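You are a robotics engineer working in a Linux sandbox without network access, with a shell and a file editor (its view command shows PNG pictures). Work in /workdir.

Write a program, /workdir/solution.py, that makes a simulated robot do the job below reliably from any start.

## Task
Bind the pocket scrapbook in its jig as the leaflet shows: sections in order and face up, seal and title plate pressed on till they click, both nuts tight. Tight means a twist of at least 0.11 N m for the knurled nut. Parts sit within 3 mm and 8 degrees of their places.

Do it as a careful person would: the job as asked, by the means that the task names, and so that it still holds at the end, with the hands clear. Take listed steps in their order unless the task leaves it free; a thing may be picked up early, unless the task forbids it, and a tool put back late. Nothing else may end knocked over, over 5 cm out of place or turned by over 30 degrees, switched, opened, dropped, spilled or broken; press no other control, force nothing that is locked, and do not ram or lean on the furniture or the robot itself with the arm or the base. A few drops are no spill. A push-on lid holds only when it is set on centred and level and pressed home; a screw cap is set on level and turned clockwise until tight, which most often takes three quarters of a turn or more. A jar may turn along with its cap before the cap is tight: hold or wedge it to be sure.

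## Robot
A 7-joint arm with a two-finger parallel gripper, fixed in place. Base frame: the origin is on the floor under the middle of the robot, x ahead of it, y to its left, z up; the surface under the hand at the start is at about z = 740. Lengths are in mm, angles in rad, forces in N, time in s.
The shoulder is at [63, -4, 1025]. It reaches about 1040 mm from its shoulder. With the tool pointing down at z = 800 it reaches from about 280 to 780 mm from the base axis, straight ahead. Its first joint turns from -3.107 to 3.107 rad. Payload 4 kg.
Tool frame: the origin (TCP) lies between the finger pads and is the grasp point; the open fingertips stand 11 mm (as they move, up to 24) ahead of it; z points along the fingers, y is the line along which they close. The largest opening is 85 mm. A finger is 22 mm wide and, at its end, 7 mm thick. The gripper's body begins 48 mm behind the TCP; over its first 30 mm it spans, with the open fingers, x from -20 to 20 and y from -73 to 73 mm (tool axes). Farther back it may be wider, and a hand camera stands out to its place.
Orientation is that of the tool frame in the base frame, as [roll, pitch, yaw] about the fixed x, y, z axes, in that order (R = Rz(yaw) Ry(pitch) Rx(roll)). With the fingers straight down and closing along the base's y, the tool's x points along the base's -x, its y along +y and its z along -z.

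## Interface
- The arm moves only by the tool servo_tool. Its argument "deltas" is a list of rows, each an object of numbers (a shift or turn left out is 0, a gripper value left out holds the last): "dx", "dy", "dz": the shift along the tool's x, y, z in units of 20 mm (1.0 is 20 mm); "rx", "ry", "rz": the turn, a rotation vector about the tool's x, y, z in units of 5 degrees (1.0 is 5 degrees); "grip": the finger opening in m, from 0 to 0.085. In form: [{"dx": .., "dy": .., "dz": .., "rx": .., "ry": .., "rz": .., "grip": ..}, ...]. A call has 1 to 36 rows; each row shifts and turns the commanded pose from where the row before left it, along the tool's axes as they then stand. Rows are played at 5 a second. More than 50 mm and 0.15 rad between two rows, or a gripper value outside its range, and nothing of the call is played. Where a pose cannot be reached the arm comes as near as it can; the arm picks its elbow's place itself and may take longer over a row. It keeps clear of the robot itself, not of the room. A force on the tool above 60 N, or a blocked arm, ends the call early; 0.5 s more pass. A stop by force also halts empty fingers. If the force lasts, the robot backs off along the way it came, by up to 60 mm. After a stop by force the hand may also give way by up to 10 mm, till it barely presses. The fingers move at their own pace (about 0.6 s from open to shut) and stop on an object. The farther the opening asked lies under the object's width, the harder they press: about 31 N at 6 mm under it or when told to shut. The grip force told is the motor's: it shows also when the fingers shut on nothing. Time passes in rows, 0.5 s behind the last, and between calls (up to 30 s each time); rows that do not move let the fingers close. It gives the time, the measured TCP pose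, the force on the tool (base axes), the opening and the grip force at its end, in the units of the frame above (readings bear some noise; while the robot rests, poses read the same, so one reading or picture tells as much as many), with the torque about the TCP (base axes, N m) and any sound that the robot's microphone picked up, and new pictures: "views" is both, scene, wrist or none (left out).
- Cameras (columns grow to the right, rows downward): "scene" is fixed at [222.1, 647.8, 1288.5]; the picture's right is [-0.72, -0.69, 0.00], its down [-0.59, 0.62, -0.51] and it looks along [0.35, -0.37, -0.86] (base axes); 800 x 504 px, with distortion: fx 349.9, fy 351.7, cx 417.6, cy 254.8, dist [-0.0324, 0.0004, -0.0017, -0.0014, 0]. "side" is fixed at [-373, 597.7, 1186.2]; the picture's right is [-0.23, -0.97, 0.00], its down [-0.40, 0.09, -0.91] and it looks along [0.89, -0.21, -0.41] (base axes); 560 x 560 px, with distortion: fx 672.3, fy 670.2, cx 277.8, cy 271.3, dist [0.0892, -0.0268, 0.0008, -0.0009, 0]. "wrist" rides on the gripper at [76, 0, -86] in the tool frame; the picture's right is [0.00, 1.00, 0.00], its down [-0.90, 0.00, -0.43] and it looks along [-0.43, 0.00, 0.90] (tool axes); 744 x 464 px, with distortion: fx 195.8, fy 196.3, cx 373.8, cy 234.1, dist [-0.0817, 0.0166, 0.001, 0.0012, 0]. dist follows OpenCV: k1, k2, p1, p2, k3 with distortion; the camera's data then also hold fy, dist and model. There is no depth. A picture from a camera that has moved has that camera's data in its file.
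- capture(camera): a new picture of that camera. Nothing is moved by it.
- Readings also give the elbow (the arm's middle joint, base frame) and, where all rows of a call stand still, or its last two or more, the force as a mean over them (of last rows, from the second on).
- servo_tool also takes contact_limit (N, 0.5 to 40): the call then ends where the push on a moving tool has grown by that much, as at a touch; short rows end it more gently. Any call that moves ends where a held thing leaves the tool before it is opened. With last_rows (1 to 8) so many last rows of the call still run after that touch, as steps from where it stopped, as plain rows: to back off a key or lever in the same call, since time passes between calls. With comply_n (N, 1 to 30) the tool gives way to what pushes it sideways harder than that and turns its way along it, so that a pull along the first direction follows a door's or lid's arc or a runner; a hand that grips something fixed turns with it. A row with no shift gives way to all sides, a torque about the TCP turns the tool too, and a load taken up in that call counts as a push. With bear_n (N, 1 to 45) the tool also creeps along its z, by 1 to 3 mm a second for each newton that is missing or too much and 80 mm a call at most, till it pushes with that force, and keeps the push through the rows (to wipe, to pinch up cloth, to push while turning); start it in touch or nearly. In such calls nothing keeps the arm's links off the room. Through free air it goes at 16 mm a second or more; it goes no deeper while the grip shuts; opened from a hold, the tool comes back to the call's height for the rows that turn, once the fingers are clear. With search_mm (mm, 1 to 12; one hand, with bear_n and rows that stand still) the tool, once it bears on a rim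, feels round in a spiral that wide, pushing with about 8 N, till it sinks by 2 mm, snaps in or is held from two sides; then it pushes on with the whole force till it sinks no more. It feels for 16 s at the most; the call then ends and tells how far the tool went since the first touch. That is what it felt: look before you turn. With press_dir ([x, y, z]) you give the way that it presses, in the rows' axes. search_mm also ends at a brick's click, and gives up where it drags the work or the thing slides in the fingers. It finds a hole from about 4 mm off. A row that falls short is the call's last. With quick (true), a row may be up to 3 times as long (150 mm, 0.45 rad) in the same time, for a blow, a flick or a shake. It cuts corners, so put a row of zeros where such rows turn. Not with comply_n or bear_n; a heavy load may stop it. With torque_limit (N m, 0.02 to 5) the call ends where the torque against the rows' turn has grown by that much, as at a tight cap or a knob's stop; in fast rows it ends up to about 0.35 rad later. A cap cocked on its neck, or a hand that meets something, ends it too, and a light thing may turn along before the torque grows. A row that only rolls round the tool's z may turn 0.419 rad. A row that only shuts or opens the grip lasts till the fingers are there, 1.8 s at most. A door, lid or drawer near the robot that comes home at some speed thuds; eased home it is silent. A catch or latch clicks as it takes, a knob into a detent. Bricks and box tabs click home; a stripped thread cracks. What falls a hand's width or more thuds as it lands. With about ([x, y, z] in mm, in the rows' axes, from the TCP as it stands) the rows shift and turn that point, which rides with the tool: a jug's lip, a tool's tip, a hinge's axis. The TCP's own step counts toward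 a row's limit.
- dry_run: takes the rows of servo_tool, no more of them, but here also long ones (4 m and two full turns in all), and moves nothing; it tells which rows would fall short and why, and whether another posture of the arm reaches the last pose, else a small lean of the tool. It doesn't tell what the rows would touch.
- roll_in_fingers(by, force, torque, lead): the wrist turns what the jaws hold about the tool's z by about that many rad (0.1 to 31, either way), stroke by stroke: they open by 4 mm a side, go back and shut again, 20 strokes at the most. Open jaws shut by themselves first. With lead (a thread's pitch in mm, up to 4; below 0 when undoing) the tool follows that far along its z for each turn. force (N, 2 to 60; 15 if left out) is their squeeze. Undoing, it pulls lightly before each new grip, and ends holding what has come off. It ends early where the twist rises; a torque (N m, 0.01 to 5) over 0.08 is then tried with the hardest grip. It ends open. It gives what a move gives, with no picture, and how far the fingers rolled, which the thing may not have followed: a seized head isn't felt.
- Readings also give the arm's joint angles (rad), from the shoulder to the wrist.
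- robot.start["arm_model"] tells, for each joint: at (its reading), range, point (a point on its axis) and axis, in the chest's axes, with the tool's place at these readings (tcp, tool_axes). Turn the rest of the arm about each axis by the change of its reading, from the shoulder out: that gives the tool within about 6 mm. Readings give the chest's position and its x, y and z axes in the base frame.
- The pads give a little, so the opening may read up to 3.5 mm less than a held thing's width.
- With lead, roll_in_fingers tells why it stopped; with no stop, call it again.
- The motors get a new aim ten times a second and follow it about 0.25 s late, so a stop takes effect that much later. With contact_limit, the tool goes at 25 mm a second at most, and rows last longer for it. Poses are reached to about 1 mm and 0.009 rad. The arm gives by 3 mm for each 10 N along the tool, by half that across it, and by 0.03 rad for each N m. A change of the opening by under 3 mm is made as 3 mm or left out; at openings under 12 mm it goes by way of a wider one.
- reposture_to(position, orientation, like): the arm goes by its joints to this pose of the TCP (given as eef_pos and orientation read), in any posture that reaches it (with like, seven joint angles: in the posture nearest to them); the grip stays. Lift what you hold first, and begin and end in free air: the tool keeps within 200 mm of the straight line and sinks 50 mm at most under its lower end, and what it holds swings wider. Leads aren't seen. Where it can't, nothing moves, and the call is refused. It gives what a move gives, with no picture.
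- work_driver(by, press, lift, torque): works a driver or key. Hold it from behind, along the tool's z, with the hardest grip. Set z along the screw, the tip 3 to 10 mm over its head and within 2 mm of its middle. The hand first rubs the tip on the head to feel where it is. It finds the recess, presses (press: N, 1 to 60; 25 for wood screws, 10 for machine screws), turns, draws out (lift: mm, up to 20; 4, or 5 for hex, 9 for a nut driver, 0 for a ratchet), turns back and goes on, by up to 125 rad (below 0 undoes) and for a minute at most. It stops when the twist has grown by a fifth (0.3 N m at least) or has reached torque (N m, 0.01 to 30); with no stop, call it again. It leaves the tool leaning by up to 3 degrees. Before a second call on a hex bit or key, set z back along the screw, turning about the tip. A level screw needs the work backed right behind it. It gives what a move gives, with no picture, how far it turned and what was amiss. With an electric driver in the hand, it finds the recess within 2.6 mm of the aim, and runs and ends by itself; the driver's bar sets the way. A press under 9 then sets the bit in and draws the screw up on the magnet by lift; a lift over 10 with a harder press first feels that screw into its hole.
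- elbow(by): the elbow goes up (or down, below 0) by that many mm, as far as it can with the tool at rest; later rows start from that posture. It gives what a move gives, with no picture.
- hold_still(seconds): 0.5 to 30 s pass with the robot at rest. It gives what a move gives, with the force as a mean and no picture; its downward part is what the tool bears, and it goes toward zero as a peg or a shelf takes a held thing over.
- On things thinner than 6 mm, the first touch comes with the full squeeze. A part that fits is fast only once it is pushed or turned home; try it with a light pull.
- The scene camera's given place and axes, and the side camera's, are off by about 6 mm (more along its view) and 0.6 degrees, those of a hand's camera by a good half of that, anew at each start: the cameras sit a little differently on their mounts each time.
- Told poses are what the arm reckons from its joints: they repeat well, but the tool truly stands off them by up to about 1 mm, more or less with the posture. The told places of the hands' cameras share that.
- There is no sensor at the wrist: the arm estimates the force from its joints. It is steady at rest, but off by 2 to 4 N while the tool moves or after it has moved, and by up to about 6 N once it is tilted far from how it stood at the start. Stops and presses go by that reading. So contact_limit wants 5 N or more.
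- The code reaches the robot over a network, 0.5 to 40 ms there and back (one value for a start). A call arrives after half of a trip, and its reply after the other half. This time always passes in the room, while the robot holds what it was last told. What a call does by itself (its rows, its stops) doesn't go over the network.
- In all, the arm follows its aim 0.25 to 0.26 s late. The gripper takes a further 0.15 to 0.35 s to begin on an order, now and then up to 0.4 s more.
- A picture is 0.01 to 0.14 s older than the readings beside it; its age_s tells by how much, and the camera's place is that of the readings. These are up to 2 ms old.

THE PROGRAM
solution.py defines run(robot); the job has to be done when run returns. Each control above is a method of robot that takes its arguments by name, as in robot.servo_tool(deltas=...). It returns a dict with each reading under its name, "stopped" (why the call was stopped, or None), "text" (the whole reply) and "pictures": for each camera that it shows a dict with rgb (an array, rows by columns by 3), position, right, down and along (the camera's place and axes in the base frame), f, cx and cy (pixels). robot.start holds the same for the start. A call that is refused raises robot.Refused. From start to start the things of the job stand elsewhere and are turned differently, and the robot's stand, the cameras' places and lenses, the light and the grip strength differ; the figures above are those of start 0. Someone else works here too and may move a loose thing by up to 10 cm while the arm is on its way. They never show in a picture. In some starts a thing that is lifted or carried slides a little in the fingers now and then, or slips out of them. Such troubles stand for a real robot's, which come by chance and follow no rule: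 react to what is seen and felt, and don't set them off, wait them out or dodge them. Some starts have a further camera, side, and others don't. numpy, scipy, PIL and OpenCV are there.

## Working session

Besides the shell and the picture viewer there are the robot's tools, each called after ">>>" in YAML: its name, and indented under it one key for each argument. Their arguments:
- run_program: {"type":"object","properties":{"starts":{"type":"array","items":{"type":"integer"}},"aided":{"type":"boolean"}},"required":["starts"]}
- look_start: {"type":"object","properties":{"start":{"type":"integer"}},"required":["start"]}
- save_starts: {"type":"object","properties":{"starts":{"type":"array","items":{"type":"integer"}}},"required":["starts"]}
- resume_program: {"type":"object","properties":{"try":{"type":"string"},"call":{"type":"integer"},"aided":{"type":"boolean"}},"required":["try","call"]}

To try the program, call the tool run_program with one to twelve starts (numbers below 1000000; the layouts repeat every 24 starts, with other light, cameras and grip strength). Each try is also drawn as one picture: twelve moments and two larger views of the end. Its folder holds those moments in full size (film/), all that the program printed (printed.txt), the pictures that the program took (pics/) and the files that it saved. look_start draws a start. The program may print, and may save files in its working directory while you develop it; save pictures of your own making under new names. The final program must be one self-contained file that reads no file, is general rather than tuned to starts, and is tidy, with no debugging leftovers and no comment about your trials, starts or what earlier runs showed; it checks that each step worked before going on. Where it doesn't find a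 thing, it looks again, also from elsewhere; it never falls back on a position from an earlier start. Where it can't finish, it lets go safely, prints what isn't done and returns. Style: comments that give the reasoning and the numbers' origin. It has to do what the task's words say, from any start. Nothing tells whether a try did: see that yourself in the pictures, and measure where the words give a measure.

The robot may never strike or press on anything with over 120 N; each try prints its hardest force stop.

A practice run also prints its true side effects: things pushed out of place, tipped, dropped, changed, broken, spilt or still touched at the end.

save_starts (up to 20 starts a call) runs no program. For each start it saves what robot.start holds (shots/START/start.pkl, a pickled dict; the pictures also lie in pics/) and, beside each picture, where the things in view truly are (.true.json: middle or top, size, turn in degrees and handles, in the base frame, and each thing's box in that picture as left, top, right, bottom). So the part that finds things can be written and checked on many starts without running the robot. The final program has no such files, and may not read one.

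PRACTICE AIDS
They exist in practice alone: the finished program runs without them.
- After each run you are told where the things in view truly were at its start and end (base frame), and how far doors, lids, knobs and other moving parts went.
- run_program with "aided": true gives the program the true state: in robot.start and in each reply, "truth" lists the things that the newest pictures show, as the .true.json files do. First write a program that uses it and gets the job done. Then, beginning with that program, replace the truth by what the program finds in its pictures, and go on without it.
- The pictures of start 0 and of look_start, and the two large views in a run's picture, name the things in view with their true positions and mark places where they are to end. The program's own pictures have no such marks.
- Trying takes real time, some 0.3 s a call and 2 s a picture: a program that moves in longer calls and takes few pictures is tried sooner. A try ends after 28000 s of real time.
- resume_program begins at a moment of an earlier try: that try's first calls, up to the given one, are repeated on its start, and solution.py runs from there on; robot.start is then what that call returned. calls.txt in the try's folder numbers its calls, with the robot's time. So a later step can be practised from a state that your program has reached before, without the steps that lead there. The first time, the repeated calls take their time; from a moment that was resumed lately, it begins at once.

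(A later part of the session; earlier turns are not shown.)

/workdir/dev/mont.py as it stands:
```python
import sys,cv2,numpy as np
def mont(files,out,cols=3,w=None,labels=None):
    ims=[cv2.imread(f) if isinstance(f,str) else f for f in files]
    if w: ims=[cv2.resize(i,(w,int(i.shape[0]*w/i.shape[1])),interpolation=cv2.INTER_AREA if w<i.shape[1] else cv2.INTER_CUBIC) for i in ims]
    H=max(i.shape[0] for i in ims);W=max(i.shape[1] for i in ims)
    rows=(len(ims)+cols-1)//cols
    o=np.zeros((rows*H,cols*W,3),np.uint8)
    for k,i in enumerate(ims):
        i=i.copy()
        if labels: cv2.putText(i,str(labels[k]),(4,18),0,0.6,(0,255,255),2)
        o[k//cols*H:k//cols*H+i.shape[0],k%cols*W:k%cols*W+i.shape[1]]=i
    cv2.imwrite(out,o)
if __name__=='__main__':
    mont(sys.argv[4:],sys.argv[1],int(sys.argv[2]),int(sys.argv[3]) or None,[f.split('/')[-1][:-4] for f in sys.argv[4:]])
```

```bash
cd /workdir; cat src/57_grasp*; sed -n 1,260p src/60_job*
```

```text
# ---------------------------------------------------------------- choosing a grasp

FINGER_HALF = 11.0
PITCHES = (0, 3, -3, 6, -6, *(sign * degrees for degrees in range(10, 51, 5) for sign in (1, -1)))
# What is known to be free, in the jig's frame: the racks end about 330 mm to either side, the table some way
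# beyond, and the leaflet leans back from about 170 mm behind the jig.
FREE_SIDE, FREE_BACK = 410.0, 170.0


@functools.cache
def hand_points(opening):
    """Points all over the hand, a few mm apart, in the tool frame: gripper, camera housing and wrist."""
    wrist = np.array([48 * heading(k * math.pi / 4) + z * UP for k in range(8) for z in (-110, -310)])
    hulls = hand_hulls(opening) + [box_corners((50, 100), (-25, 25), (-75, -130)), wrist]
    points = np.vstack([(hull[:, None] * share + hull * (1 - share)).reshape(-1, 3)
                        for hull in hulls for share in np.linspace(0, 0.5, 5)])
    return points[np.unique(np.round(points / 4), axis=0, return_index=True)[1]]


class Grasp:
    """A way to hold a part that lies at pose. tool is the tool's pose in the part's frame.

    A pitch (about the line on which the jaws close) or a roll leans the hand back toward the robot, for parts
    that an upright hand can't reach.
    """

    def __init__(self, part, pose, side, pitch, roll, shift, slack):
        # Where a part lies aslant on its edge, the jaws close level and at that edge's height.
        slope = 0.0 if part.stands else math.asin(pose.R[2] @ heading(side + math.pi / 2))
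        frame = Pose(-abs(math.sin(slope)) * part.width / 2 * pose.R[2], turn(-slope * heading(side)))
        on_rails = pose.tilt < 0.05 and abs(pose.p[2] - part.thick - RAILS) < 2
        room = RAILS - RACK_FLOOR - 1 if on_rails else 0.0
        pitched = downward(side) @ turn((0, math.radians(pitch), 0))
        R = pitched @ turn((math.radians(roll), 0, 0))
        corner = FINGER_HALF * abs(pitched[2, 0]) + (part.width / 2 + 4) * abs(R[2, 1])
        tips = max(part.tips, corner - room)
        # Leaning fingers meet the part with their lowest corner, so they go on till that is at its middle.
        tip = (np.array([*part.grip_at, tips - part.thick]) + shift * heading(side)
               + FINGER_HALF * at_height(pitched[:, 2], 0))
        self.part, self.side = part, side
        self.tool = frame @ Pose(tip - R[:, 2] * fingertip(part.width), R)
        self.way_out = frame.R @ (UP - 0.5 * at_height(R[:, 2], 0))
        self.width = part.width * math.cos(slope)
        self.opening = min(round(self.width + 2 * slack), 85)
        self.spare = max(corner - tips, 0.0) + 1.5  # by so much the fingers may stop short and still hold
        self.upright = abs(pitch) <= part.most_pitch and abs(roll) <= part.most_roll
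        self.cost = abs(pitch) + 3 * abs(roll) + 0.15 * abs(shift) + 3 * (part.slack - slack)

    def over(self, pose, height=0.0, back=0.0):
        """The tool's pose on its way in to a part at pose; back draws the camera more nearly over the part."""
        return pose @ self.tool.shifted(height * self.way_out - back * self.upright * heading(self.side))

    def way_in(self, pose):
        return [self.over(pose, height, back) for height, back in ((75, 35), (50, 17), (30, 0), (15, 0), (0, 0))]

    def spin_for(self, seat):
        """The seat, turned as the part allows, that suits the wrist best; None if the hand can't get there."""
        seats = [seat.spun(spin) for spin in self.part.spins]
        seats = [s for s in seats if self.upright and in_reach(self.over(s)) and in_reach(self.over(s, 50))]
        return min(seats, key=lambda s: abs(stance(self.over(s))[0]), default=None)


def overlap(points, stock, part, margin=0.0):
    """How deep (mm) the lowest of these points is in the book, or in another board than part."""
    points = points[points[:, 2] < JIG_TOP + POST_HEIGHT + 10]
    tops = [stock.book.height_at(points, margin)]
    tops += [board.height_at(pose, points) for board, pose in stock.neighbours(part)
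             if len(points) and level_gap(pose.p, points.mean(0)) < 200]
    return (np.max(tops, 0) - points[:, 2]).max(initial=-np.inf)


def crowding(tools, opening, point, stock):
    """How far (mm) the hand stands out of the space known to be free, when it works at this point."""
    points, at = hand_points(opening), stock.layout.local(point)
    hand = np.vstack([stock.layout.local(tool(points)) for tool in tools])
    height = hand[:, 2] + JIG_TOP - TABLE
    beside = np.abs(hand[:, 0]).max() - max(FREE_SIDE, abs(at[0]) + 25)
    behind = (hand[:, 1] - 0.5 * height).max() - max(FREE_BACK, at[1] + 15)
    low = RAILS + 15 - TABLE - height[np.tile(points[:, 2] < -40, len(tools))].min()  # the body over the racks
    return max(beside, 0) + max(behind, 0) + 10 * max(low, 0)


def choose_grasp(part, pose, stock, failed=()):
    """The easiest grasp on a part at pose, best one that can take it straight to the book; None if there is none.

    Costs are in degrees of pitch. failed holds tool poses that came to nothing, and their like is avoided.
    """
    grasps = [Grasp(part, pose, *choice) for choice in
              itertools.product(part.sides, PITCHES, part.rolls, part.shifts, (part.slack, 3.0))]
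    chosen, least = None, 150.0
    for grasp in sorted(grasps, key=lambda grasp: grasp.cost):
        if grasp.cost >= least:
            break
        tool = grasp.over(pose)
        if not (in_reach(tool) and in_reach(grasp.over(pose, 25))):
            continue
        cost = grasp.cost + abs(stance(tool)[0])
        cost += 25 * (grasp.spin_for(stock.book.seat(part)) is None)  # it would have to be set down and taken again
        cost += sum(15 * ramp(level_gap(tool.p, f.p) / 15 + np.linalg.norm(turn_vector(f.R.T @ tool.R)), 1, 0)
                    for f in failed)
        if cost >= least:
            continue
        way = grasp.way_in(pose)
        cost += crowding(way[::4], grasp.opening, pose.p, stock)
        hand = np.vstack([step(hand_points(grasp.opening)) for step in way])
        # The fingertips may come down on what the part lies on.
        if cost < least and overlap(hand, stock, part, 2.0) < grasp.spare:
            chosen, least = grasp, cost
    return chosen


# ---------------------------------------------------------------- the job

OVER_POSTS = JIG_TOP + POST_HEIGHT + 14  # the height at which the empty fingers cross the table
CARRY_HEIGHT = JIG_TOP + BRACKET_HEIGHT + 7  # only the book stands higher, and a part that slips out falls flat
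# Places for the TCP in the jig's frame. From 150 mm up the camera shows 300 mm to either side, and from 110 mm
# before the TCP to 185 mm behind it.
RACK_LOOKOUTS = [(-215, -120, 150), (-215, 10, 150), (215, 10, 150), (215, -120, 150)]
LOOKOUTS = [(0, -130, 150), (0, 50, 150), (-270, 50, 160), (-290, -130, 160), (250, -130, 150), (250, 50, 150),
            (0, -60, 230), (-300, -40, 230)]
FIRST_LOOK = {BACK: (-215, -120, 0), PLATE: (0, -130, 0), SEAL: (0, -130, 0)}  # where the kit lays them out
# Sideways shifts (mm) for further tries at a seat, a little under the 1.3 mm that the posts' cones take up.
NUDGES = [(0, 0, 0), (0, 0, 0), (1.1, 0, 0), (-1.1, 0, 0), (0, 1.1, 0), (0, -1.1, 0)]
NUT_TORQUE = 0.17  # N m; half as much again as tight
NUT_PITCH, NUT_ENTRY = 1.0, 4.0  # mm a turn, and how far a nut drops over the cone before its thread takes


class Job:
    def __init__(self, robot):
        self.arm = Arm(robot)
        self.book = self.stock = None
        self.grasp = self.held = None  # the grasp in use, and the held part's pose in the tool frame
        self.track = None  # what was known of the held part
        self.spin = 0.0  # of its seat
        self.failed = []  # tool poses at which the part in work couldn't be taken
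        self.book_views = []

    # ------------------------------------------------------------ getting about

    def travel(self, goal, **options):
        """With empty fingers: up, across above the posts, and down."""
        tips = box_corners((-FINGER_HALF, FINGER_HALF), (-45, 45), (fingertip(0),))
        corners = [pose.shifted(max(OVER_POSTS - pose(tips)[:, 2].min(), 0) * UP) for pose in (self.arm.aim, goal)]
        self.arm.move(*corners, goal, **options)

    def lowest(self, tool):
        """The least height of the TCP at which the hand and its load pass this place."""
        points = tool(np.vstack([hand_points(round(self.arm.opening)), self.held(self.grasp.part.underside())]))
        floor = np.maximum(self.book.height_at(points, 4) + 5, CARRY_HEIGHT)
        return tool.p[2] + (floor - points[:, 2]).max()

    def low_way(self, start, goals):
        """The corners of the lowest way through the goals, which rises and falls in steps."""
        corners = [start.at_height(self.lowest(start))]
        for goal in goals:
            poses = [corners[-1]] + between(corners[-1], goal, 4.0)
            for before, after in zip(poses, poses[1:]):
                old, new = corners[-1].p[2], self.lowest(after)
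                if abs(new - old) > 2:
                    corners += [(before if new > old else after).at_height(z) for z in (old, new)]
            corners.append(goal.at_height(corners[-1].p[2]))
        return corners

    def carry(self, goal):
        """Takes the held part to the goal low over the table, and rather round the book's foot than over it."""
        start, book = self.arm.aim, self.book.pose
        left, right = (Pose(book((x, -135, 0)), goal.R) for x in (-105, 105))
        ways = [self.low_way(start, [*detour, goal]) for detour in ([], [left], [right], [left, right], [right, left])]

        def cost(way):
            low = min(pose.p[2] for pose in way)
            return sum(level_gap(a.p, b.p) * (1 + a.p[2] - low) for a, b in zip(way, way[1:]))

        # The arm cuts a corner unless it rests there.
        self.arm.move(*(pose for pose in min(ways, key=cost) for _ in range(2)), goal, step=25)

    def look_from(self, place):
        layout = self.stock.layout if self.stock else self.book.pose
        self.travel(Pose(layout(place), downward(layout.yaw + math.pi / 2)), grip=0)
        return self.arm.look()

    def look_closely(self, point):
        """A picture from 170 mm up with the camera a little beyond the point, so that the fingers hide nothing."""
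        x, y, z = self.stock.layout.local(point)
        return self.look_from((np.clip(x, -330, 300), min(y - 70, 70), max(z, 0) + 100))

    # ------------------------------------------------------------ finding the jig

    def unwind(self):
        """Near the last joint's end a pose doesn't tell on which side of it the hand stands."""
        angle = self.arm.reply["joint angles"][6]
        excess = angle - np.clip(angle, -2.4, 2.4)
        start = self.arm.aim
        self.arm.play([start.nudged(np.r_[0, 0, 0, -excess * share * UP]) for share in np.linspace(0, 1, 8)], grip=0)

    def jig_guesses(self, views):
        """Likely poses of the jig, best first. Its y points away from the robot, as the leaflet shows it."""
        fits = []
        for view in views:
            plan = Plan(view, at_height(view.camera.p, JIG_TOP + BRACKET_HEIGHT), 650, 2.0)
            flat = JIG_BRACKETS + JIG_PLATE
            fits += [(plan.score(flat, pose), pose) for pose in plan.matches(flat, half_turn(4), 0.3, 40, 3)]
        poses = [Pose.level(at_height(pose.p, JIG_TOP), pose.yaw) for _, pose in sorted(fits, key=lambda f: -f[0])]
        return [pose.spun(math.pi * (pose.local(SHOULDER)[1] > 0)) for pose in poses
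                if 300 < level_gap(pose.p, SHOULDER) < REACH]

    def find_jig(self):
        arm = self.arm
        pictures = arm.robot.start["pictures"]
        views = [View(pictures["scene"]), arm.look()]
        self.unwind()
        home = arm.aim
        for roll in (None, 0.0, 1.6, -1.6):
            if roll is not None:
                self.travel(Pose(home.p, downward(bearing(home.p - SHOULDER) + roll)))
                views = [arm.look()]
            for guess in self.jig_guesses(views)[:2]:
                self.book = Book(guess)
                high = self.look_from((0, -60, 200))
                for pose in self.jig_guesses([high])[:1]:
                    if self.calibrate(pose, high):
                        self.stock = Stock(self.book, table_colour(high, self.book.pose))
                        return
        raise Setback("the jig is not in sight")

    def calibrate(self, guess, high):
        """Pictures of the jig from several sides and heights give both its pose and the camera's true mount."""
        fit = Fit([high], jig_shape, guess, (10, 10, 15, 0.002, 0.002, 0.1), (8, 5, 3, 2, 1.5))
        if fit.support < 0.5:
            return False
        away, views = bearing(guess.p - SHOULDER), [high]
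        for degrees, height in ((90, 105), (30, 105), (-30, 105), (-90, 105), (-90, 40), (30, 40)):
            self.travel(Pose(guess.p + height * UP, downward(away + math.radians(degrees))), grip=70 * (height < 50))
            views.append(self.arm.look())
        fit = Fit(views, jig_shape, guess, (10, 10, 0.1, 0.002, 0.002, 0.1), (12, 8, 5, 3, 2, 1.5), np.zeros(6))
        if fit.support < 0.5:
            return False
        self.arm.mount, self.book_views = fit.mount, views[-2:]
        self.book.stand_at(fit.pose)
        return True

    # ------------------------------------------------------------ finding parts

    def rests(self, part):
        """The heights that a part may lie on."""
        rests = [TABLE, RAILS] if part is not BACK else [TABLE + 1, RAILS, RAILS + 10]  # it may lie aslant
        if part in self.stock.last_seen and level_gap(self.stock.last_seen[part].p, self.book.pose.p) < 130:
            rests += list(np.arange(JIG_TOP + self.book.top, JIG_TOP - 5, -12))
        return rests

    def survey_boards(self):
        """Sees every board, and each once from close by, before the first is named."""
        stock = self.stock
        for place in RACK_LOOKOUTS:
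            view = self.look_from(place)
            stock.note(view, BOARDS[0], view.camera.p, 260, [RAILS])
            stock.bare += bare_places(view, stock.layout, stock.table, 64)
        for track in sorted(stock.named(BOARDS[0]).values(), key=lambda track: -stock.layout.local(track.pose.p)[0]):
            if track not in stock.note(self.look_closely(track.pose.p), BOARDS[0], track.pose.p, 130, [RAILS]):
                track.strikes += 1

    def find(self, part):
        """The part's track. If there is none, looks round where it was last, then all over the table."""
        stock = self.stock
        if part in stock.last_seen and not stock.likeliest(part):
            near = stock.last_seen[part].p
            stock.note(self.look_closely(near), part, near, 170, self.rests(part))
        start = stock.last_seen[part].p if part in stock.last_seen else stock.layout(FIRST_LOOK.get(part, (0, 50, 0)))
        for place in sorted(LOOKOUTS, key=lambda place: level_gap(stock.layout(place), start) + 3 * place[2]):
            if stock.likeliest(part):
                break
            view = self.look_from(place)
            stock.note(view, part, view.camera.p, 280, self.rests(part))
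        track = stock.likeliest(part)
        if track is None:
            raise Setback(f"the {part.name} is not in sight")
        return track

    def measure(self, part, views, guess):
        """A part's full pose from two pictures. One that lies flat at a known height is held to that."""
        tilts = [0.12 if reach > 20 else 0.03 for reach in part.half[::-1]]  # a short side shows no tilt
        fit = part.fit(views, guess, (4, 4, 6, *tilts, 0.1), (7, 5, 3, 2, 1.5))
        rest = min((TABLE, RACK_FLOOR, RAILS), key=lambda rest: abs(fit.pose.p[2] - part.thick - rest))
        if abs(fit.pose.p[2] - part.thick - rest) < 2 and fit.pose.tilt < (0.04 if part.half[1] > 20 else 0.1):
            fit = part.fit(views, Pose.level(at_height(fit.pose.p, rest + part.thick), fit.pose.yaw), FLAT)
        return fit

    # ------------------------------------------------------------ taking and setting down

    def close_in(self, part):
        """Comes to 30 mm over the part with a grasp for it. It is looked at anew, for it may have been moved."""
        arm, stock = self.arm, self.stock
        for _ in range(10):
            track = self.find(part)
            planned = track.pose
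            grasp = choose_grasp(part, planned, stock, self.failed)
            if grasp is None:
                self.drag(part, track)
                continue
            self.travel(grasp.way_in(planned)[0], grip=grasp.opening)
            views = [arm.look()]
            if track not in stock.note(views[0], part, planned.p, 130, [planned.p[2] - part.thick]):
                stock.forget(part, track)
                stock.last_seen.setdefault(part, planned)
                continue
            if stock.likeliest(part) is not track or not alike(track.pose, planned, 6, 0.12):
                continue
            arm.move(grasp.over(track.pose, 30))
            views.append(arm.look())
            fit = self.measure(part, views, track.pose)
            track.pose = fit.pose
            track.strikes += fit.quality < part.least
            if part in BOARDS:
                track.learn(*looks(views[1], fit.pose, stock.table))
            final = choose_grasp(part, fit.pose, stock, self.failed)
            if fit.quality >= part.least and stock.likeliest(part) is track and final:
                if not alike(final.over(fit.pose), grasp.over(fit.pose), 25, 0.3):
                    self.travel(final.way_in(fit.pose)[0])
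                arm.move(final.over(fit.pose, 30), grip=final.opening)
                return track, final
        raise Setback(f"found no way to take the {part.name}")

    def take(self, part):
        arm = self.arm
        for _ in range(4):
            track, grasp = self.close_in(part)
            goal = grasp.over(track.pose)
            self.failed.append(goal)
            arm.settle(grasp.over(track.pose, part.thick + 8 - min(part.tips, 0) + part.stands), within=0.8)
            if not arm.feel(goal, step=5) or np.linalg.norm(arm.pose.p - goal.p) < grasp.spare:
                arm.grip(grasp.width - 10)
                if grasp.width - 3.5 < arm.opening < part.width + 2:
                    break
                arm.grip(grasp.opening)
            arm.move(grasp.over(track.pose, 40), step=15)
        else:
            track.strikes += 1
            raise Setback(f"the fingers don't get round the {part.name}")
        self.failed.clear()
        self.grasp, self.held, self.track = grasp, arm.pose.inverse() @ track.pose, track
        self.held.p[1] = grasp.tool.inverse().p[1]  # the jaws centre it
        self.stock.forget(part, track)
        if part in BOARDS + [BACK] and track.pose.tilt < 0.02 and abs(track.pose.p[2] - part.thick - RAILS) < 1:
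            self.stock.vacated.append(track.pose)
        arm.move(arm.aim.at_height(max(self.lowest(arm.aim), arm.aim.p[2] + 10)), step=10)
        self.check_hold()

    def holding(self):
        return self.grasp is not None and self.arm.opening > self.grasp.width - 6

    def check_hold(self):
        """Measures how the part sits in the fingers; it may have slid along them or turned between them."""
        arm, part = self.arm, self.grasp.part
        if not self.holding():
            raise Setback(f"the {part.name} has left the fingers")
        along = np.abs(heading(self.grasp.side))
        sigma = np.r_[1 + 3 * along[:2], 1.0, 0.05 - 0.035 * along[:2], 0.03]
        if part.half[1] < 20:
            sigma[3:5] = 0.005
        fit = part.fit([arm.look()], arm.pose @ self.held, sigma, (8, 5, 3, 2, 1.5))
        if fit.support < 0.45:
            raise Setback(f"the {part.name} sits askew in the fingers")
        self.held = arm.pose.inverse() @ fit.pose
        return fit

    def tool_for(self, pose):
        return pose @ self.held.inverse()

    def let_go(self):
```

```bash
cd /workdir; sed -n 261,546p src/60_job*; cat dev/log.py
```

```text
        opening, self.grasp = self.grasp.opening, None
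        self.arm.grip(opening)

    def spare_place(self):
        """A free pose for the held part, from which an upright hand can take it to the book."""
        part, stock = self.grasp.part, self.stock
        taken = [pose.p for _, pose in stock.neighbours(part)]

        def first_usable(poses):
            for pose in sorted(poses, key=lambda pose: level_gap(pose.p, self.arm.pose.p)):
                tool = self.tool_for(pose)
                if in_reach(tool) and in_reach(tool.shifted(30 * UP)) and all(level_gap(pose.p, p) > 75 for p in taken):
                    grasp = choose_grasp(part, pose.shifted(8 * unit(at_height(pose.p - SHOULDER, 0))), stock)
                    if grasp and grasp.cost == 0 and grasp.spin_for(self.book.seat(part)):
                        return pose
            return None

        rest = RAILS if part.half[1] > 40 else RACK_FLOOR  # the rails lie 36 mm either side of a board's middle
        spins = (0.0, math.pi) if len(part.spins) <= 2 else part.spins[::3]
        return (first_usable(slot.at_height(rest + part.thick).spun(spin) for slot in stock.vacated for spin in spins)
                or first_usable(Pose.level(at_height(point, TABLE + part.thick), stock.layout.yaw + spin)
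                                for point in stock.bare for spin in spins))

    def set_aside(self):
        arm, part = self.arm, self.grasp.part
        pose = self.spare_place()
        if pose is None:
            raise Setback(f"found no free place for the {part.name}")
        tool = self.tool_for(pose)
        self.carry(tool.at_height(self.lowest(tool)))
        arm.feel(tool.shifted(-3 * UP), step=4)
        self.let_go()
        self.stock.put(part, self.track, pose)
        arm.rise(30)

    def fetch(self, part):
        """Gets the part into an upright hand, and finds the turn of its seat that the wrist can reach."""
        for _ in range(3):
            if not self.grasp:
                self.take(part)
            seat = self.book.seat(part)
            spun = self.grasp.spin_for(seat)
            if spun and all(np.degrees(np.abs(stance(self.tool_for(spun))[1][:2]))
                            < (part.most_roll + 3, part.most_pitch + 4)):
                self.spin = spun.yaw - seat.yaw
                return
            self.set_aside()
        raise Setback(f"found no grip on the {part.name} that fits into the book")

    def drag(self, part, track):
        """Draws a part that no grasp gets at to where one does, by fingertips pressed on its face."""
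        arm, stock, pose = self.arm, self.stock, track.pose
        opening = 20 if min(part.half) > 20 else 0
        for length, quarter in sorted(itertools.product((30, 60, 88), range(4)), key=lambda w: w[0] + 70 * (w[1] % 2)):
            direction = heading(pose.yaw + quarter * math.pi / 2)
            after = Pose.level(pose.p + length * direction, pose.yaw)
            if overlap(after(part.underside()), stock, part) > 2 or not choose_grasp(part, after, stock):
                continue
            for share, degrees in itertools.product((0.0, 0.6), range(0, 51, 10)):
                point = pose(share * np.array([*part.half, 0]) * heading(quarter * math.pi / 2))
                R = downward(bearing(pose.p - SHOULDER)) @ turn((0, math.radians(degrees), 0))
                start = Pose(point - R @ (-FINGER_HALF * (degrees > 0), 0, fingertip(opening)), R)
                tools = [start.shifted(by) for by in (10 * UP, 40 * UP, 10 * UP + length * direction)]
                if (all(map(in_reach, [start] + tools)) and crowding(tools, opening, point, stock) < 20
                        and overlap(np.vstack([tool(hand_points(opening)) for tool in tools]), stock, part, 2) < 0):
                    self.travel(tools[1], grip=opening)
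                    if arm.feel(start.shifted(-12 * UP), step=4):
                        arm.wipe(length * direction, 6.0)
                    arm.rise(30)
                    stock.forget(part, track)
                    stock.last_seen[part] = after
                    return
        track.strikes += 1
        stock.note(self.look_closely(pose.p), part, pose.p, 130, self.rests(part))

    # ------------------------------------------------------------ building the book

    def approach(self):
        """Stops low beside the book, where the held part doesn't hide it, and measures where it stands now."""
        arm, book, part = self.arm, self.book, self.grasp.part
        for _ in range(3):
            tool = self.tool_for(book.seat(part).spun(self.spin))
            # From the right a part gets to its seat without crossing the posts.
            aside = max((tool.R[:, 1], -tool.R[:, 1]), key=lambda way: way @ book.pose.R @ (1, -0.5, 0))
            gates = [tool.shifted(mm * at_height(aside, 0) - 20 * tool.R[:, 0]) for mm in range(70, 131, 5)]
            gate = min((gate.at_height(self.lowest(gate)) for gate in gates), key=lambda gate: round(gate.p[2]))
            self.carry(gate)
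            view = arm.look()
            view.blank((arm.pose @ self.held)(part.corners()))
            fit = book.fit([view], book.pose)
            if fit.support > 0.5 and alike(fit.pose, book.pose, 1.5, 0.02):
                self.book_views = [view] + self.book_views[-2:]
                book.stand_at(book.fit(self.book_views, book.pose).pose)
                return
            arm.move(gate.shifted(70 * UP))
            self.book_views = [view, arm.look()]
            self.book_views[1].blank((arm.pose @ self.held)(part.corners()))
            self.refind_book()
        raise Setback("the book is not in sight")

    def refind_book(self):
        book, views = self.book, self.book_views
        fits = [book.fit(views, book.pose)]
        outline, height = (rectangle(book.layers[0].half), min(book.top, 50)) if book.layers else (JIG_BRACKETS, 0)
        for view in views:
            plan = Plan(view, at_height(book.pose.p, JIG_TOP + height), 200, 1.3)
            for pose in plan.matches(outline, book.pose.yaw + half_turn(3) - math.pi / 2, 0.25, 25, 5):
                fits.append(book.fit(views, pose.at_height(JIG_TOP)))
        book.stand_at(max(fits, key=lambda fit: fit.support * fit.shown).pose)

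    def offer(self, height, nudge):
        """Holds the part this high over its seat, lined up with it; returns the tool's pose at the seat."""
        self.approach()
        seat = self.book.seat(self.grasp.part).shifted(self.book.pose.R @ nudge).spun(self.spin)
        tool = self.tool_for(seat).shifted(height * UP)
        self.carry(tool.at_height(max(tool.p[2] + 3, min(self.lowest(tool), tool.p[2] + 8))))
        self.check_hold()
        self.arm.settle(self.tool_for(seat).shifted(height * UP))
        return self.tool_for(seat)

    def short_of(self, seated):
        return self.arm.pose.p[2] - seated.p[2]

    def view_book(self):
        """Lifts the open hand off the book and looks at it from two sides."""
        arm, book = self.arm, self.book
        arm.move(arm.aim.at_height(OVER_POSTS + 20), step=20)
        self.book_views = [arm.look()]
        arm.move(arm.aim.shifted(book.pose.R @ (-45, 0, 0) - 30 * arm.aim.R[:, 0]))
        self.book_views.append(arm.look())
        return self.book_views

    def lay_back_cover(self):
        arm, book = self.arm, self.book
        self.fetch(BACK)
        for nudge in NUDGES:
            seated = self.offer(BRACKET_HEIGHT + 3, 0.7 * np.array(nudge))
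            arm.feel(seated.shifted(-3 * UP), step=2)
            if self.short_of(seated) < 2.8:
                break
            arm.rise(15)
        self.let_go()
        fit = BACK.fit(self.view_book(), book.seat(BACK), ASKEW)
        # On a bracket's top one side would lie 5 mm high, a tilt of 0.045 at the least.
        if fit.quality < BACK.least or not alike(fit.pose, book.seat(BACK), 2.5, 0.025):
            self.stock.put(BACK, self.track, fit.pose)
            raise Setback("the back cover doesn't lie between the brackets")
        book.layers.append(BACK)
        book.stand_at(fit.pose)

    def slide_on(self, part):
        arm = self.arm
        self.fetch(part)
        free = POST_HEIGHT - self.book.top
        for nudge in NUDGES:
            seated = self.offer(free + 3, nudge)
            if not arm.feel(seated.shifted((free - 7) * UP), step=2):
                break
            arm.rise(12)
        else:
            raise Setback(f"the {part.name} doesn't go onto the posts")
        # The fingertips reach under the part, so it slides the last few mm by itself.
        tips = seated(hand_points(round(arm.opening)))[:, 2].min()
        arm.feel(seated.shifted(max(JIG_TOP + self.book.top + 1 - tips, 0) * UP), step=5)
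        self.let_go()

    def thread(self, part):
        """Gets a board or the strip onto the posts and down."""
        book, track = self.book, None if self.grasp else self.find(part)
        seat = book.seat(part)
        # One that slipped out of the fingers on the posts is on them already.
        if track and level_gap(track.pose.p, seat.p) < 3 and abs(wrap(part.nearest(track.pose, seat).yaw - seat.yaw)) < 0.04:
            self.stock.forget(part, track)
            self.travel(Pose(at_height(seat.p, OVER_POSTS + 20), downward(seat.yaw + math.pi / 2)), grip=70)
        else:
            self.slide_on(part)
        seat = book.seat(part)
        for _ in range(3):
            fit = part.fit(self.view_book(), seat, (2, 2, 5, 0.05, 0.1, 0.03), (8, 5, 3, 2, 1.5))
            if fit.support > 0.4 and alike(fit.pose, seat, 2.5, 0.05):
                book.layers.append(part)
                return
            self.push_down(book.pose((POSTS[0, 0] + 3, 0, book.top + part.thick)), [10])
        self.stock.last_seen[part] = seat
        raise Setback(f"the {part.name} doesn't lie flat in the book")

    def push_down(self, point, forces):
        """Presses on a point of the book with shut fingers, harder and harder until a click is heard."""
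        arm = self.arm
        tool = Pose(point + fingertip(0) * UP, downward(self.book.pose.yaw + math.pi / 2))
        self.travel(tool.at_height(OVER_POSTS + fingertip(0)), grip=0)
        arm.feel(tool.shifted(-3 * UP), step=4)
        for force in forces:
            arm.bear(force)
            if arm.clicked:
                break
        arm.rise(15)

    def press_on(self, part):
        arm = self.arm
        self.fetch(part)
        for nudge in NUDGES:
            seated = self.offer(6, nudge)
            arm.clicked = False
            arm.feel(seated.shifted(-3 * UP), step=2)
            for force in (12, 22, 30):
                if not arm.clicked:
                    arm.bear(force)
            if arm.clicked:
                break
            arm.rise(12)
        else:
            raise Setback(f"the {part.name} doesn't click")
        arm.bear(3)
        self.let_go()
        self.book.emblems.append(part)
        self.view_book()

    def screw_on(self):
        arm, book = self.arm, self.book
        self.fetch(NUT)
        free = POST_HEIGHT - book.top
        for nudge in NUDGES:
            seated = self.offer(free + 3, nudge)
            touched = arm.feel(seated.shifted((free - NUT_ENTRY - 2.5) * UP), step=2)
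            if touched and self.short_of(seated) < free - NUT_ENTRY / 2:
                break
            arm.rise(12)
        else:
            raise Setback("the nut doesn't go onto its post")
        self.grasp, entered = None, arm.pose.p[2]
        arm.roll(by=9, lead=NUT_PITCH, torque=NUT_TORQUE)
        # The turning fingers sweep over the seal, whose top lies 4 mm over a tight nut's underside.
        sunk, raised = entered - arm.pose.p[2], arm.pose.shifted((5.5 - NUT.tips) * UP)
        arm.move(raised)
        entered = arm.pose.p[2] + sunk
        for _ in range(4):
            arm.roll(by=15, lead=NUT_PITCH, torque=NUT_TORQUE)
            if arm.stopped:
                break
        if "torque asked" not in arm.stopped or entered - arm.pose.p[2] < 4:
            raise Setback("the nut isn't tight")
        book.nuts.append(POSTS[len(book.nuts)])
        self.view_book()

    # ------------------------------------------------------------ setbacks

    def recover(self):
        """After a setback: notes where a lost part went, lifts the hand clear, and sets down what it holds."""
        arm = self.arm
        if self.grasp and (not self.holding() or "left the tool" in arm.stopped):
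            self.stock.last_seen[self.grasp.part] = arm.pose @ self.held
            self.grasp = None
        if self.grasp:
            arm.feel(arm.aim.at_height(max(self.lowest(arm.aim), arm.aim.p[2])), step=5)
            self.set_aside()
        else:
            arm.feel(arm.aim.at_height(max(OVER_POSTS + fingertip(0), arm.aim.p[2])), step=5)

    def attempt(self, step, *arguments):
        for _ in range(8):
            try:
                step(*arguments)
                return True
            except Setback as setback:
                print("setback:", setback)
            for _ in range(3):
                try:
                    self.recover()
                    break
                except Setback as setback:
                    print("setback:", setback)
        return False


def run(robot):
    job = Job(robot)
    steps = [("finding the jig", job.find_jig), ("back cover", job.lay_back_cover),
             ("telling the sections apart", job.survey_boards),
             *((board.name, job.thread, board) for board in BOARDS),
             ("title plate", job.press_on, PLATE), ("seal", job.press_on, SEAL), ("brass strip", job.thread, STRIP),
             ("first nut", job.screw_on), ("second nut", job.screw_on)]
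    while steps and job.attempt(*steps[0][1:]):
        steps.pop(0)
    job.attempt(job.arm.rise, 60)
    print("Not done: " + ", ".join(step[0] for step in steps) if steps else "The scrapbook is bound.")


# ---- dev logging
import json,os,sys,time,traceback
np.set_printoptions(precision=2,suppress=True,linewidth=200)
_n=[0]; _J=[None]; _L=open('log.txt','w')
def log(*a):
    j=_J[0]; print(f"[{j.arm.reply['time_s']:.0f} c{j.arm.calls} v{_n[0]}]" if j else '',*a,file=_L,flush=True)
def save(view,tag,arm=None):
    f=f'v{_n[0]:03d}_{tag}'; _n[0]+=1
    cv2.imwrite(f+'.png',view.rgb[...,::-1].astype(np.uint8),[cv2.IMWRITE_PNG_COMPRESSION,1])
    R=view.told.R
    d=dict(position=view.told.p.tolist(),right=R[:,0].tolist(),down=R[:,1].tolist(),along=R[:,2].tolist(),f=view.focal[0],fy=view.focal[1],cx=view.middle[0],cy=view.middle[1],dist=view.dist.tolist(),opening=view.opening)
    d.update(eef=view.tool.p.tolist(),ori=Rotation.from_matrix(view.tool.R).as_euler('xyz').tolist(),mount=list(map(float,arm.mount)))
    json.dump(d,open(f+'.json','w')); view.name=f; return view
def P(p,ref=None):
    if ref is None and _J[0].book: ref=_J[0].stock.layout if _J[0].stock else _J[0].book.pose
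    q=ref.inverse()@p if ref else p
    return f"({q.p[0]:.1f},{q.p[1]:.1f},{p.p[2]:.1f} y{math.degrees(q.yaw):.1f} t{math.degrees(q.tilt):.1f})"
def hook(cls,name,after=None,before=None):
    old=getattr(cls,name) if cls else globals()[name]
    def new(*a,**k):
        if before: before(*a,**k)
        r=old(*a,**k)
        if after: after(r,*a,**k)
        return r
    if cls: setattr(cls,name,new)
    else: globals()[name]=new
Arm.calls=-1
def _read(r,self,reply):
    self.calls+=1
    if self.stopped and 'as much as was asked' not in self.stopped: log('STOP',self.stopped[:110],P(self.pose),reply['force'],self.opening)
    if 'heard' in reply.get('text',''): log('HEARD',[l for l in reply['text'].splitlines() if 'heard' in l],reply['force'])
hook(Arm,'read',_read)
def _look(r,self):
    self.calls+=1; f=sys._getframe(2); f=f.f_back if f.f_code.co_name=='look_from' else f
    save(r,f.f_code.co_name,self)
hook(Arm,'look',_look)
def _init(r,self,robot): _J[0]=self
hook(Job,'__init__',_init)
hook(Job,'calibrate',lambda r,self,*a:log('cal',r,self.book.pose.p,round(math.degrees(self.book.pose.yaw),2),self.arm.mount*[1,1,1,57.3,57.3,57.3]))
hook(Job,'attempt',before=lambda self,step,*a:log('==',step.__name__,*[getattr(x,'name',x) for x in a],f'cpu {time.process_time():.0f}'))
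def _ci(r,self,part):
    t,g=r; log(' grasp',part.name,P(t.pose),'side',round(math.degrees(g.side)),'cost',g.cost,'lean',np.degrees(stance(g.tool)[1][:2]).round(),'roll',round(math.degrees(stance(g.over(t.pose))[0])),'doubt',round(t.doubt(part),1),'w',round(t.weight,2))
hook(Job,'close_in',_ci)
_D=open('data.jsonl','w')
def rec(kind,view,part,pose,**k):
    print(json.dumps(dict(kind=kind,view=view.name,part=part.name,p=pose.p.tolist(),R=pose.R.tolist(),table=_J[0].stock.table.tolist(),**k)),file=_D,flush=True)
def _me(r,self,part,views,guess):
    log('  measure q',round(r.quality,2),P(r.pose),'from',P(guess))
    for v in views: rec('measure',v,part,r.pose,q=r.quality)
hook(Job,'measure',_me)
def _note(r,self,view,part,centre,half,rests):
    for t in r: rec('note',view,part,t.pose,q=t.quality)
    if part not in BOARDS: log('  note',part.name,[(P(t.pose),round(float(t.quality),2)) for t in r])
hook(Stock,'note',_note)
def _sb(r,self):
    for b in BOARDS:
        t=self.stock.likeliest(b)
        log('  ',b.name,*((P(t.pose),'q',round(t.quality,2),'doubt',round(t.doubt(b),1),'next',round(min(t.doubt(o) for o in BOARDS if o is not b),1),'rival',round(min(o.doubt(b) for o in self.stock.boards if o is not t),1)) if t else ('NONE',)))
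    nm=self.stock.named(BOARDS[0]).values(); log('   tracks',len(self.stock.boards),'bare',len(self.stock.bare),'false',[(P(t.pose),round(float(t.quality),2),round(min(t.doubt(b) for b in BOARDS))) for t in self.stock.boards if t not in nm])
hook(Job,'survey_boards',_sb)
def _ch(r,self):
    d=self.grasp.tool@self.held; log('  hold',d.p,np.degrees(turn_vector(d.R)),'sup',round(r.support,2),'op',self.arm.opening); rec('held',r.edges[0].view,self.grasp.part,r.pose,q=r.quality)
hook(Job,'check_hold',_ch)
def _sa(self,pose): log('  book',P(pose))
hook(Book,'stand_at',before=_sa)
def _feel(r,self,goal,**k):
    if r or sys._getframe(2).f_code.co_name not in('take','recover'): log('  feel',sys._getframe(2).f_code.co_name,r,'above goal',round(self.pose.p[2]-goal.p[2],1),'side',(self.pose.p-goal.p)[:2],'F',self.reply['force'])
hook(Arm,'feel',_feel)
hook(Arm,'bear',lambda r,self,force:log('  bear',force,round(self.pose.p[2],1),self.reply['force'],self.clicked))
hook(Arm,'roll',lambda r,self,**k:log('  roll',P(self.pose),[l for l in self.reply['text'].splitlines() if any(w in l for w in('rolled','stroke','stopped'))],[k for k in self.reply if 'roll' in k]))
hook(Job,'set_aside',lambda r,self:log(' set aside at',P(self.track.pose)))
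hook(Job,'drag',before=lambda self,part,track:log(' DRAG',part.name,P(track.pose)))
hook(Arm,'wipe',lambda r,self,way,force:log('  wiped',way,P(self.pose),self.reply['force']))
hook(Arm,'grip',lambda r,self,opening:sys._getframe(2).f_code.co_name=='take' and log('  grip',round(opening),self.opening,self.reply['force']))
hook(Job,'refind_book',lambda r,*a:log(' REFIND BOOK'))
hook(Job,'push_down',lambda r,*a:log(' PUSH DOWN'))
hook(Stock,'forget',lambda r,self,part,track:sys._getframe(2).f_code.co_name!='take' and log('  FORGET',part.name,P(track.pose)))
_oi=Setback.__init__
def _si(self,m): log('SETBACK',m); _oi(self,m)
Setback.__init__=_si
_run=run
def run(robot):
    try: _run(robot)
    except Exception: log(traceback.format_exc()); raise
    log('END',f'cpu {time.process_time():.0f}')
```

```bash
cd /workdir; grep -n "==" runs/023_start0/log.txt; awk '/== screw_on/{f=1} f' runs/023_start0/log.txt | head -90 | cut -c1-220
```

```text
1:[0 c0 v0] == find_jig cpu 0
4:[31 c16 v8] == lay_back_cover cpu 6
15:[66 c39 v16] == new cpu 13
28:[111 c69 v31] == thread road map section cpu 23
37:[144 c91 v38] == thread marbled section cpu 24
71:[298 c184 v63] == thread ledger section cpu 42
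86:[353 c220 v74] == thread bus ticket section cpu 44
95:[383 c242 v81] == thread postage section cpu 45
110:[430 c278 v91] == thread music section cpu 48
119:[464 c303 v98] == thread blue patterned section cpu 49
134:[520 c342 v109] == thread moth section cpu 51
149:[590 c386 v120] == thread dictionary section cpu 53
158:[623 c409 v127] == thread shell section cpu 54
167:[655 c432 v134] == thread front cover cpu 56
179:[704 c466 v143] == press_on title plate cpu 57
194:[744 c498 v152] == press_on seal cpu 61
209:[786 c530 v161] == thread brass strip cpu 62
225:[879 c572 v173] == screw_on cpu 67
367:[1342 c849 v259] == rise 60 cpu 128
[879 c572 v173] == screw_on cpu 67
[881 c574 v174]   note nut [('(76.4,121.6,746.7 y0.1 t0.5)', 0.84), ('(-151.0,123.8,747.7 y0.1 t0.9)', 0.83)]
[884 c576 v175]   note nut [('(74.3,120.6,747.2 y0.1 t0.2)', 0.84)]
[885 c578 v176]   measure q 0.9 (75.1,121.6,750.5 y0.1 t0.0) from (74.3,120.6,747.2 y0.1 t0.2)
[886 c579 v176]  grasp nut (75.1,121.6,750.5 y0.1 t0.0) side 60 cost 6.0 lean [0. 6.] roll 7 doubt 3.1 w 0.1
[890 c582 v176]   grip 6 16.0 [0.6, -0.8, 0.3]
[892 c584 v177]   hold [-0.72 -0.76 -0.28] [-0.05  0.07  0.01] sup 0.95 op 16.0
[897 c586 v177]   feel set_aside True above goal 4.0 side [ 0.36 -0.1 ] F [1.5, -2.3, 1.7]
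[899 c588 v177]  set aside at (104.1,4.9,753.5 y5.4 t0.0)
[901 c590 v178]   note nut [('(105.2,4.3,751.4 y0.1 t0.0)', 0.84)]
[902 c592 v179]   measure q 0.8 (104.8,5.1,753.6 y0.1 t0.0) from (105.2,4.3,751.4 y0.1 t0.0)
[904 c593 v179]  grasp nut (104.8,5.1,753.6 y0.1 t0.0) side 45 cost 0.0 lean [-0. -0.] roll 0 doubt 3.1 w 0.1
[908 c596 v179]   grip 6 14.8 [1.6, -1.8, 0.3]
[909 c598 v180]   hold [-1.01 -0.26  0.19] [-0.39  0.18  0.08] sup 0.88 op 14.8
[911 c600 v181]   book (0.3,1.2,758.1 y0.0 t0.0)
[924 c603 v182]   hold [-0.65 -0.58  0.4 ] [-0.4   0.19  0.08] sup 0.94 op 14.8
[931 c608 v182]   feel screw_on True above goal 5.4 side [-0.37 -0.09] F [0.1, -1.8, 0.9]
[945 c611 v182] STOP stopped in row 23: the held thing left the tool; the commanded pose is now the measured one (69.3,-40.3,794.5 y60.1 t0.0) [0.0, -2.2, 0.7] 5.9
[945 c611 v182] SETBACK stopped in row 23: the held thing left the tool; the commanded pose is now the measured one
[952 c614 v183]   note nut [('(-150.0,122.4,742.3 y0.1 t0.4)', 0.94)]
[953 c616 v184]   measure q 0.77 (-148.8,123.9,750.4 y0.1 t0.0) from (-150.0,122.4,742.3 y0.1 t0.4)
[954 c617 v184]  grasp nut (-148.8,123.9,750.4 y0.1 t0.0) side 45 cost 0.0 lean [0. 0.] roll -25 doubt 1.2 w 0.1
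[958 c620 v184]   grip 6 16.0 [1.3, -2.3, 1.4]
[960 c622 v185]   hold [-0.78 -0.35 -0.07] [-0.22 -0.23 -0.03] sup 0.94 op 16.0
[967 c624 v186]   book (0.3,0.4,758.1 y0.0 t0.0)
[980 c627 v187]   hold [-0.56 -0.56 -0.  ] [-0.21 -0.23 -0.03] sup 0.95 op 16.0
[985 c631 v187]   feel screw_on False above goal 1.7 side [-0.17 -0.65] F [0.6, -3.8, 4.3]
[1001 c637 v189]   book (14.2,3.4,759.0 y-1.0 t0.0)
[1001 c637 v189]  REFIND BOOK
[1012 c641 v191]   book (15.0,3.6,758.6 y-2.0 t0.0)
[1012 c641 v191]  REFIND BOOK
[1017 c645 v193]   book (15.0,3.5,758.6 y-2.5 t0.0)
[1017 c645 v193]  REFIND BOOK
[1017 c645 v193] SETBACK the book is not in sight
[1024 c648 v193]   feel set_aside False above goal 4.2 side [0.13 0.09] F [-0.6, -1.9, 6.2]
[1027 c650 v193]  set aside at (104.1,4.9,753.5 y5.4 t0.0)
[1028 c652 v194]   note nut [('(104.7,5.8,756.6 y0.1 t0.3)', 0.94)]
[1030 c654 v195]   measure q 0.77 (104.1,5.3,753.5 y0.1 t0.0) from (104.7,5.8,756.6 y0.1 t0.3)
[1031 c655 v195]  grasp nut (104.1,5.3,753.5 y0.1 t0.0) side 45 cost 0.0 lean [0. 0.] roll 0 doubt 1.2 w 0.1
[1035 c658 v195]   grip 6 16.0 [0.7, -1.3, 1.7]
[1036 c660 v196]   hold [-0.63 -0.29  0.6 ] [0.23 0.23 0.02] sup 0.92 op 16.0
[1040 c664 v198]   book (55.2,10.4,758.5 y-0.6 t0.0)
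[1040 c664 v198]  REFIND BOOK
[1049 c668 v200]   book (12.1,3.5,758.9 y0.7 t0.0)
[1049 c668 v200]  REFIND BOOK
[1053 c670 v201]   book (12.1,3.6,758.5 y1.1 t0.0)
[1066 c673 v202]   hold [-0.23 -0.7   0.77] [0.22 0.23 0.02] sup 0.84 op 16.0
[1070 c676 v202]   feel screw_on False above goal 0.2 side [ 0.11 -0.08] F [0.4, -1.5, 1.3]
[1082 c679 v202] STOP stopped in row 15: the held thing left the tool; the commanded pose is now the measured one (-26.5,-132.1,795.1 y60.9 t0.6) [0.6, -1.0, 0.6] 5.9
[1082 c679 v202] SETBACK stopped in row 15: the held thing left the tool; the commanded pose is now the measured one
[1088 c682 v203]   note nut [('(89.3,-77.1,751.7 y0.1 t0.2)', 0.94), ('(-70.1,-132.8,745.0 y0.1 t0.4)', 0.91)]
[1092 c684 v204]   note nut [('(87.3,-78.2,755.6 y0.1 t0.2)', 0.94)]
[1093 c686 v205]   measure q 0.89 (86.7,-78.5,753.5 y0.1 t0.0) from (87.3,-78.2,755.6 y0.1 t0.2)
[1095 c687 v205]  grasp nut (86.7,-78.5,753.5 y0.1 t0.0) side 15 cost 0.0 lean [ 0. -0.] roll -26 doubt 1.3 w 0.1
[1098 c689 v205]   feel take True above goal 5.9 side [ 0.27 -0.03] F [0.0, -2.4, 2.2]
[1103 c692 v206]   note nut []
[1103 c692 v206]   FORGET nut (86.7,-78.5,753.5 y0.1 t0.0)
[1106 c694 v207]   note nut [('(-69.5,-133.7,746.6 y0.1 t0.3)', 0.91)]
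[1107 c696 v208]   measure q 0.87 (-68.9,-132.9,750.5 y0.1 t0.0) from (-69.5,-133.7,746.6 y0.1 t0.3)
[1109 c697 v208]  grasp nut (-68.9,-132.9,750.5 y0.1 t0.0) side 45 cost 0.0 lean [ 0. -0.] roll -4 doubt 1.9 w 0.1
[1114 c701 v208]   grip 6 16.0 [0.8, -1.3, 5.0]
[1115 c703 v209]   hold [-1.41 -0.82 -2.42] [0.07 0.23 0.02] sup 0.9 op 16.0
[1121 c707 v211]   book (-105.6,22.0,757.2 y87.2 t0.0)
[1121 c707 v211]  REFIND BOOK
[1129 c711 v213]   book (-178.1,-8.1,757.4 y86.8 t0.0)
[1129 c711 v213]  REFIND BOOK
[1135 c715 v215]   book (-200.3,-65.9,757.6 y87.0 t0.0)
[1135 c715 v215]  REFIND BOOK
[1135 c715 v215] SETBACK the book is not in sight
[1144 c718 v215]   feel set_aside True above goal 3.6 side [ 0.81 -0.01] F [0.8, -1.1, 1.1]
[1147 c720 v215]  set aside at (-149.3,9.3,753.5 y-3.8 t0.0)
[1149 c722 v216]   note nut []
[1149 c722 v216]   FORGET nut (-149.3,9.3,753.5 y-3.8 t0.0)
[1152 c724 v217]   note nut [('(84.9,-78.7,760.5 y0.1 t0.6)', 0.93)]
[1155 c726 v218]   note nut []
[1155 c726 v218]   FORGET nut (84.9,-78.7,760.5 y0.1 t0.6)
[1158 c728 v219]   note nut [('(89.6,-76.8,751.4 y0.1 t0.2)', 0.93)]
[1161 c730 v220]   note nut [('(87.1,-78.1,753.2 y0.1 t0.1)', 0.93)]
[1163 c732 v221]   measure q 0.88 (87.3,-78.1,753.5 y0.1 t0.0) from (87.1,-78.1,753.2 y0.1 t0.1)
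[1164 c733 v221]  grasp nut (87.3,-78.1,753.5 y0.1 t0.0) side 45 cost 0.0 lean [ 0. -0.] roll 4 doubt 1.3 w 0.1
[1167 c735 v221]   feel take True above goal 5.7 side [-0.18  0.18] F [-0.1, -1.2, 2.2]
[1171 c738 v222]   note nut [('(88.3,-78.3,758.4 y0.1 t0.3)', 0.93)]
[1172 c740 v223]   measure q 0.87 (86.8,-77.9,753.7 y0.1 t0.0) from (88.3,-78.3,758.4 y0.1 t0.3)
[1174 c741 v223]  grasp nut (86.8,-77.9,753.7 y0.1 t0.0) side 345 cost 0.0 lean [0. 0.] roll -56 doubt 1.3 w 0.1
[1176 c743 v223]   feel take True above goal 5.5 side [0.05 0.57] F [1.3, -0.9, 2.8]
[1183 c746 v224]   note nut [('(87.9,-78.7,750.2 y0.1 t0.4)', 0.93)]
[1184 c748 v225]   measure q 0.81 (87.6,-78.4,753.7 y0.1 t0.0) from (87.9,-78.7,750.2 y0.1 t0.4)
[1185 c749 v225]  grasp nut (87.6,-78.4,753.7 y0.1 t0.0) side 105 cost 0.0 lean [-0.  0.] roll 64 doubt 1.3 w 0.1
[1189 c752 v225]   grip 6 14.8 [0.6, -1.2, 1.9]
[1190 c754 v226]   hold [ 1.3  -0.89  0.17] [ 0.13  0.18 -0.02] sup 0.93 op 14.8
```

```bash
cd /workdir; cat dev/lib.py; ls runs/023_start0 | grep -E "v18[0-9].*png"; python -c "
import cv2,glob,numpy as np
fs=[glob.glob(f'runs/023_start0/v{n}_*.png')[0] for n in (182,187,188,189)]
ims=[cv2.resize(cv2.imread(f)[60:400,170:580],None,fx=1.6,fy=1.6,interpolation=cv2.INTER_CUBIC) for f in fs]
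cv2.imwrite('view/a.png',np.vstack([np.hstack(ims[:2]),np.hstack(ims[2:])]))"
```

```text
import glob,json,sys,os,time
sys.path.insert(0,'/workdir/dev')
from mont import mont
for _f in sorted(glob.glob('/workdir/src/*.py')): exec(compile(open(_f).read(),_f,'exec'),globals())
np.set_printoptions(precision=2,suppress=True,linewidth=170)
def lv(f,mount=np.zeros(6)):
    d=json.load(open(f+'.json')); d['rgb']=cv2.imread(f+'.png')[...,::-1]
    tool=Pose(d['eef'],Rotation.from_euler('xyz',d['ori']).as_matrix()) if 'eef' in d else None
    v=View(d,np.array(d['mount']) if mount is None else mount,tool,d.get('opening',0)); v.d=d; return v
def sv(s,k,mount=np.zeros(6)): return lv(f'/workdir/sv/{s}/v{k:02d}',mount)
def tr(s): return {k.replace(' section',''):v for k,v in json.load(open(f'/workdir/sv/{s}/truth.json')).items()}
def tpose(t,z=None): return Pose.level(t['centre'][:2]+[t['foot_top_z'][1] if z is None else z],math.radians(t['yaw']))
def draw(view,shape,pose,S=3,pad=15,size=None,edges=True):
    o=shape(pose.local(view.camera.p)); uv=view.project(pose(o.points)); f=uv.reshape(-1,2)
    H,W=view.rgb.shape[:2]
    lo=np.clip(f.min(0)-pad,0,[W-20,H-20]).astype(int); hi=np.clip(f.max(0)+pad,lo+20,[W,H]).astype(int)
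    if size: S=min(size[0]/(hi-lo)[0],size[1]/(hi-lo)[1])
    im=cv2.resize(view.rgb[lo[1]:hi[1],lo[0]:hi[0],::-1].clip(0,255).astype(np.uint8),None,fx=S,fy=S,interpolation=cv2.INTER_CUBIC)
    if not edges: return im
    e=Edges(view,o,pose,1.5); err=np.full(len(uv),9.); err[e.found]=e.errors(pose)
    for p,er,vis in zip(uv,err,e.visible):
        for q in p[1::3]: cv2.circle(im,tuple((((q-lo+.5)*S-.5)*16).round().astype(int)),14,(255,128,0) if not vis else (0,255,0) if abs(er)<.7 else (0,0,255),-1,cv2.LINE_AA,4)
    return im
v180_approach.png
v181_check_hold.png
v182_close_in.png
v183_close_in.png
v184_check_hold.png
v185_approach.png
v186_check_hold.png
v187_approach.png
v188_approach.png
v189_approach.png
```

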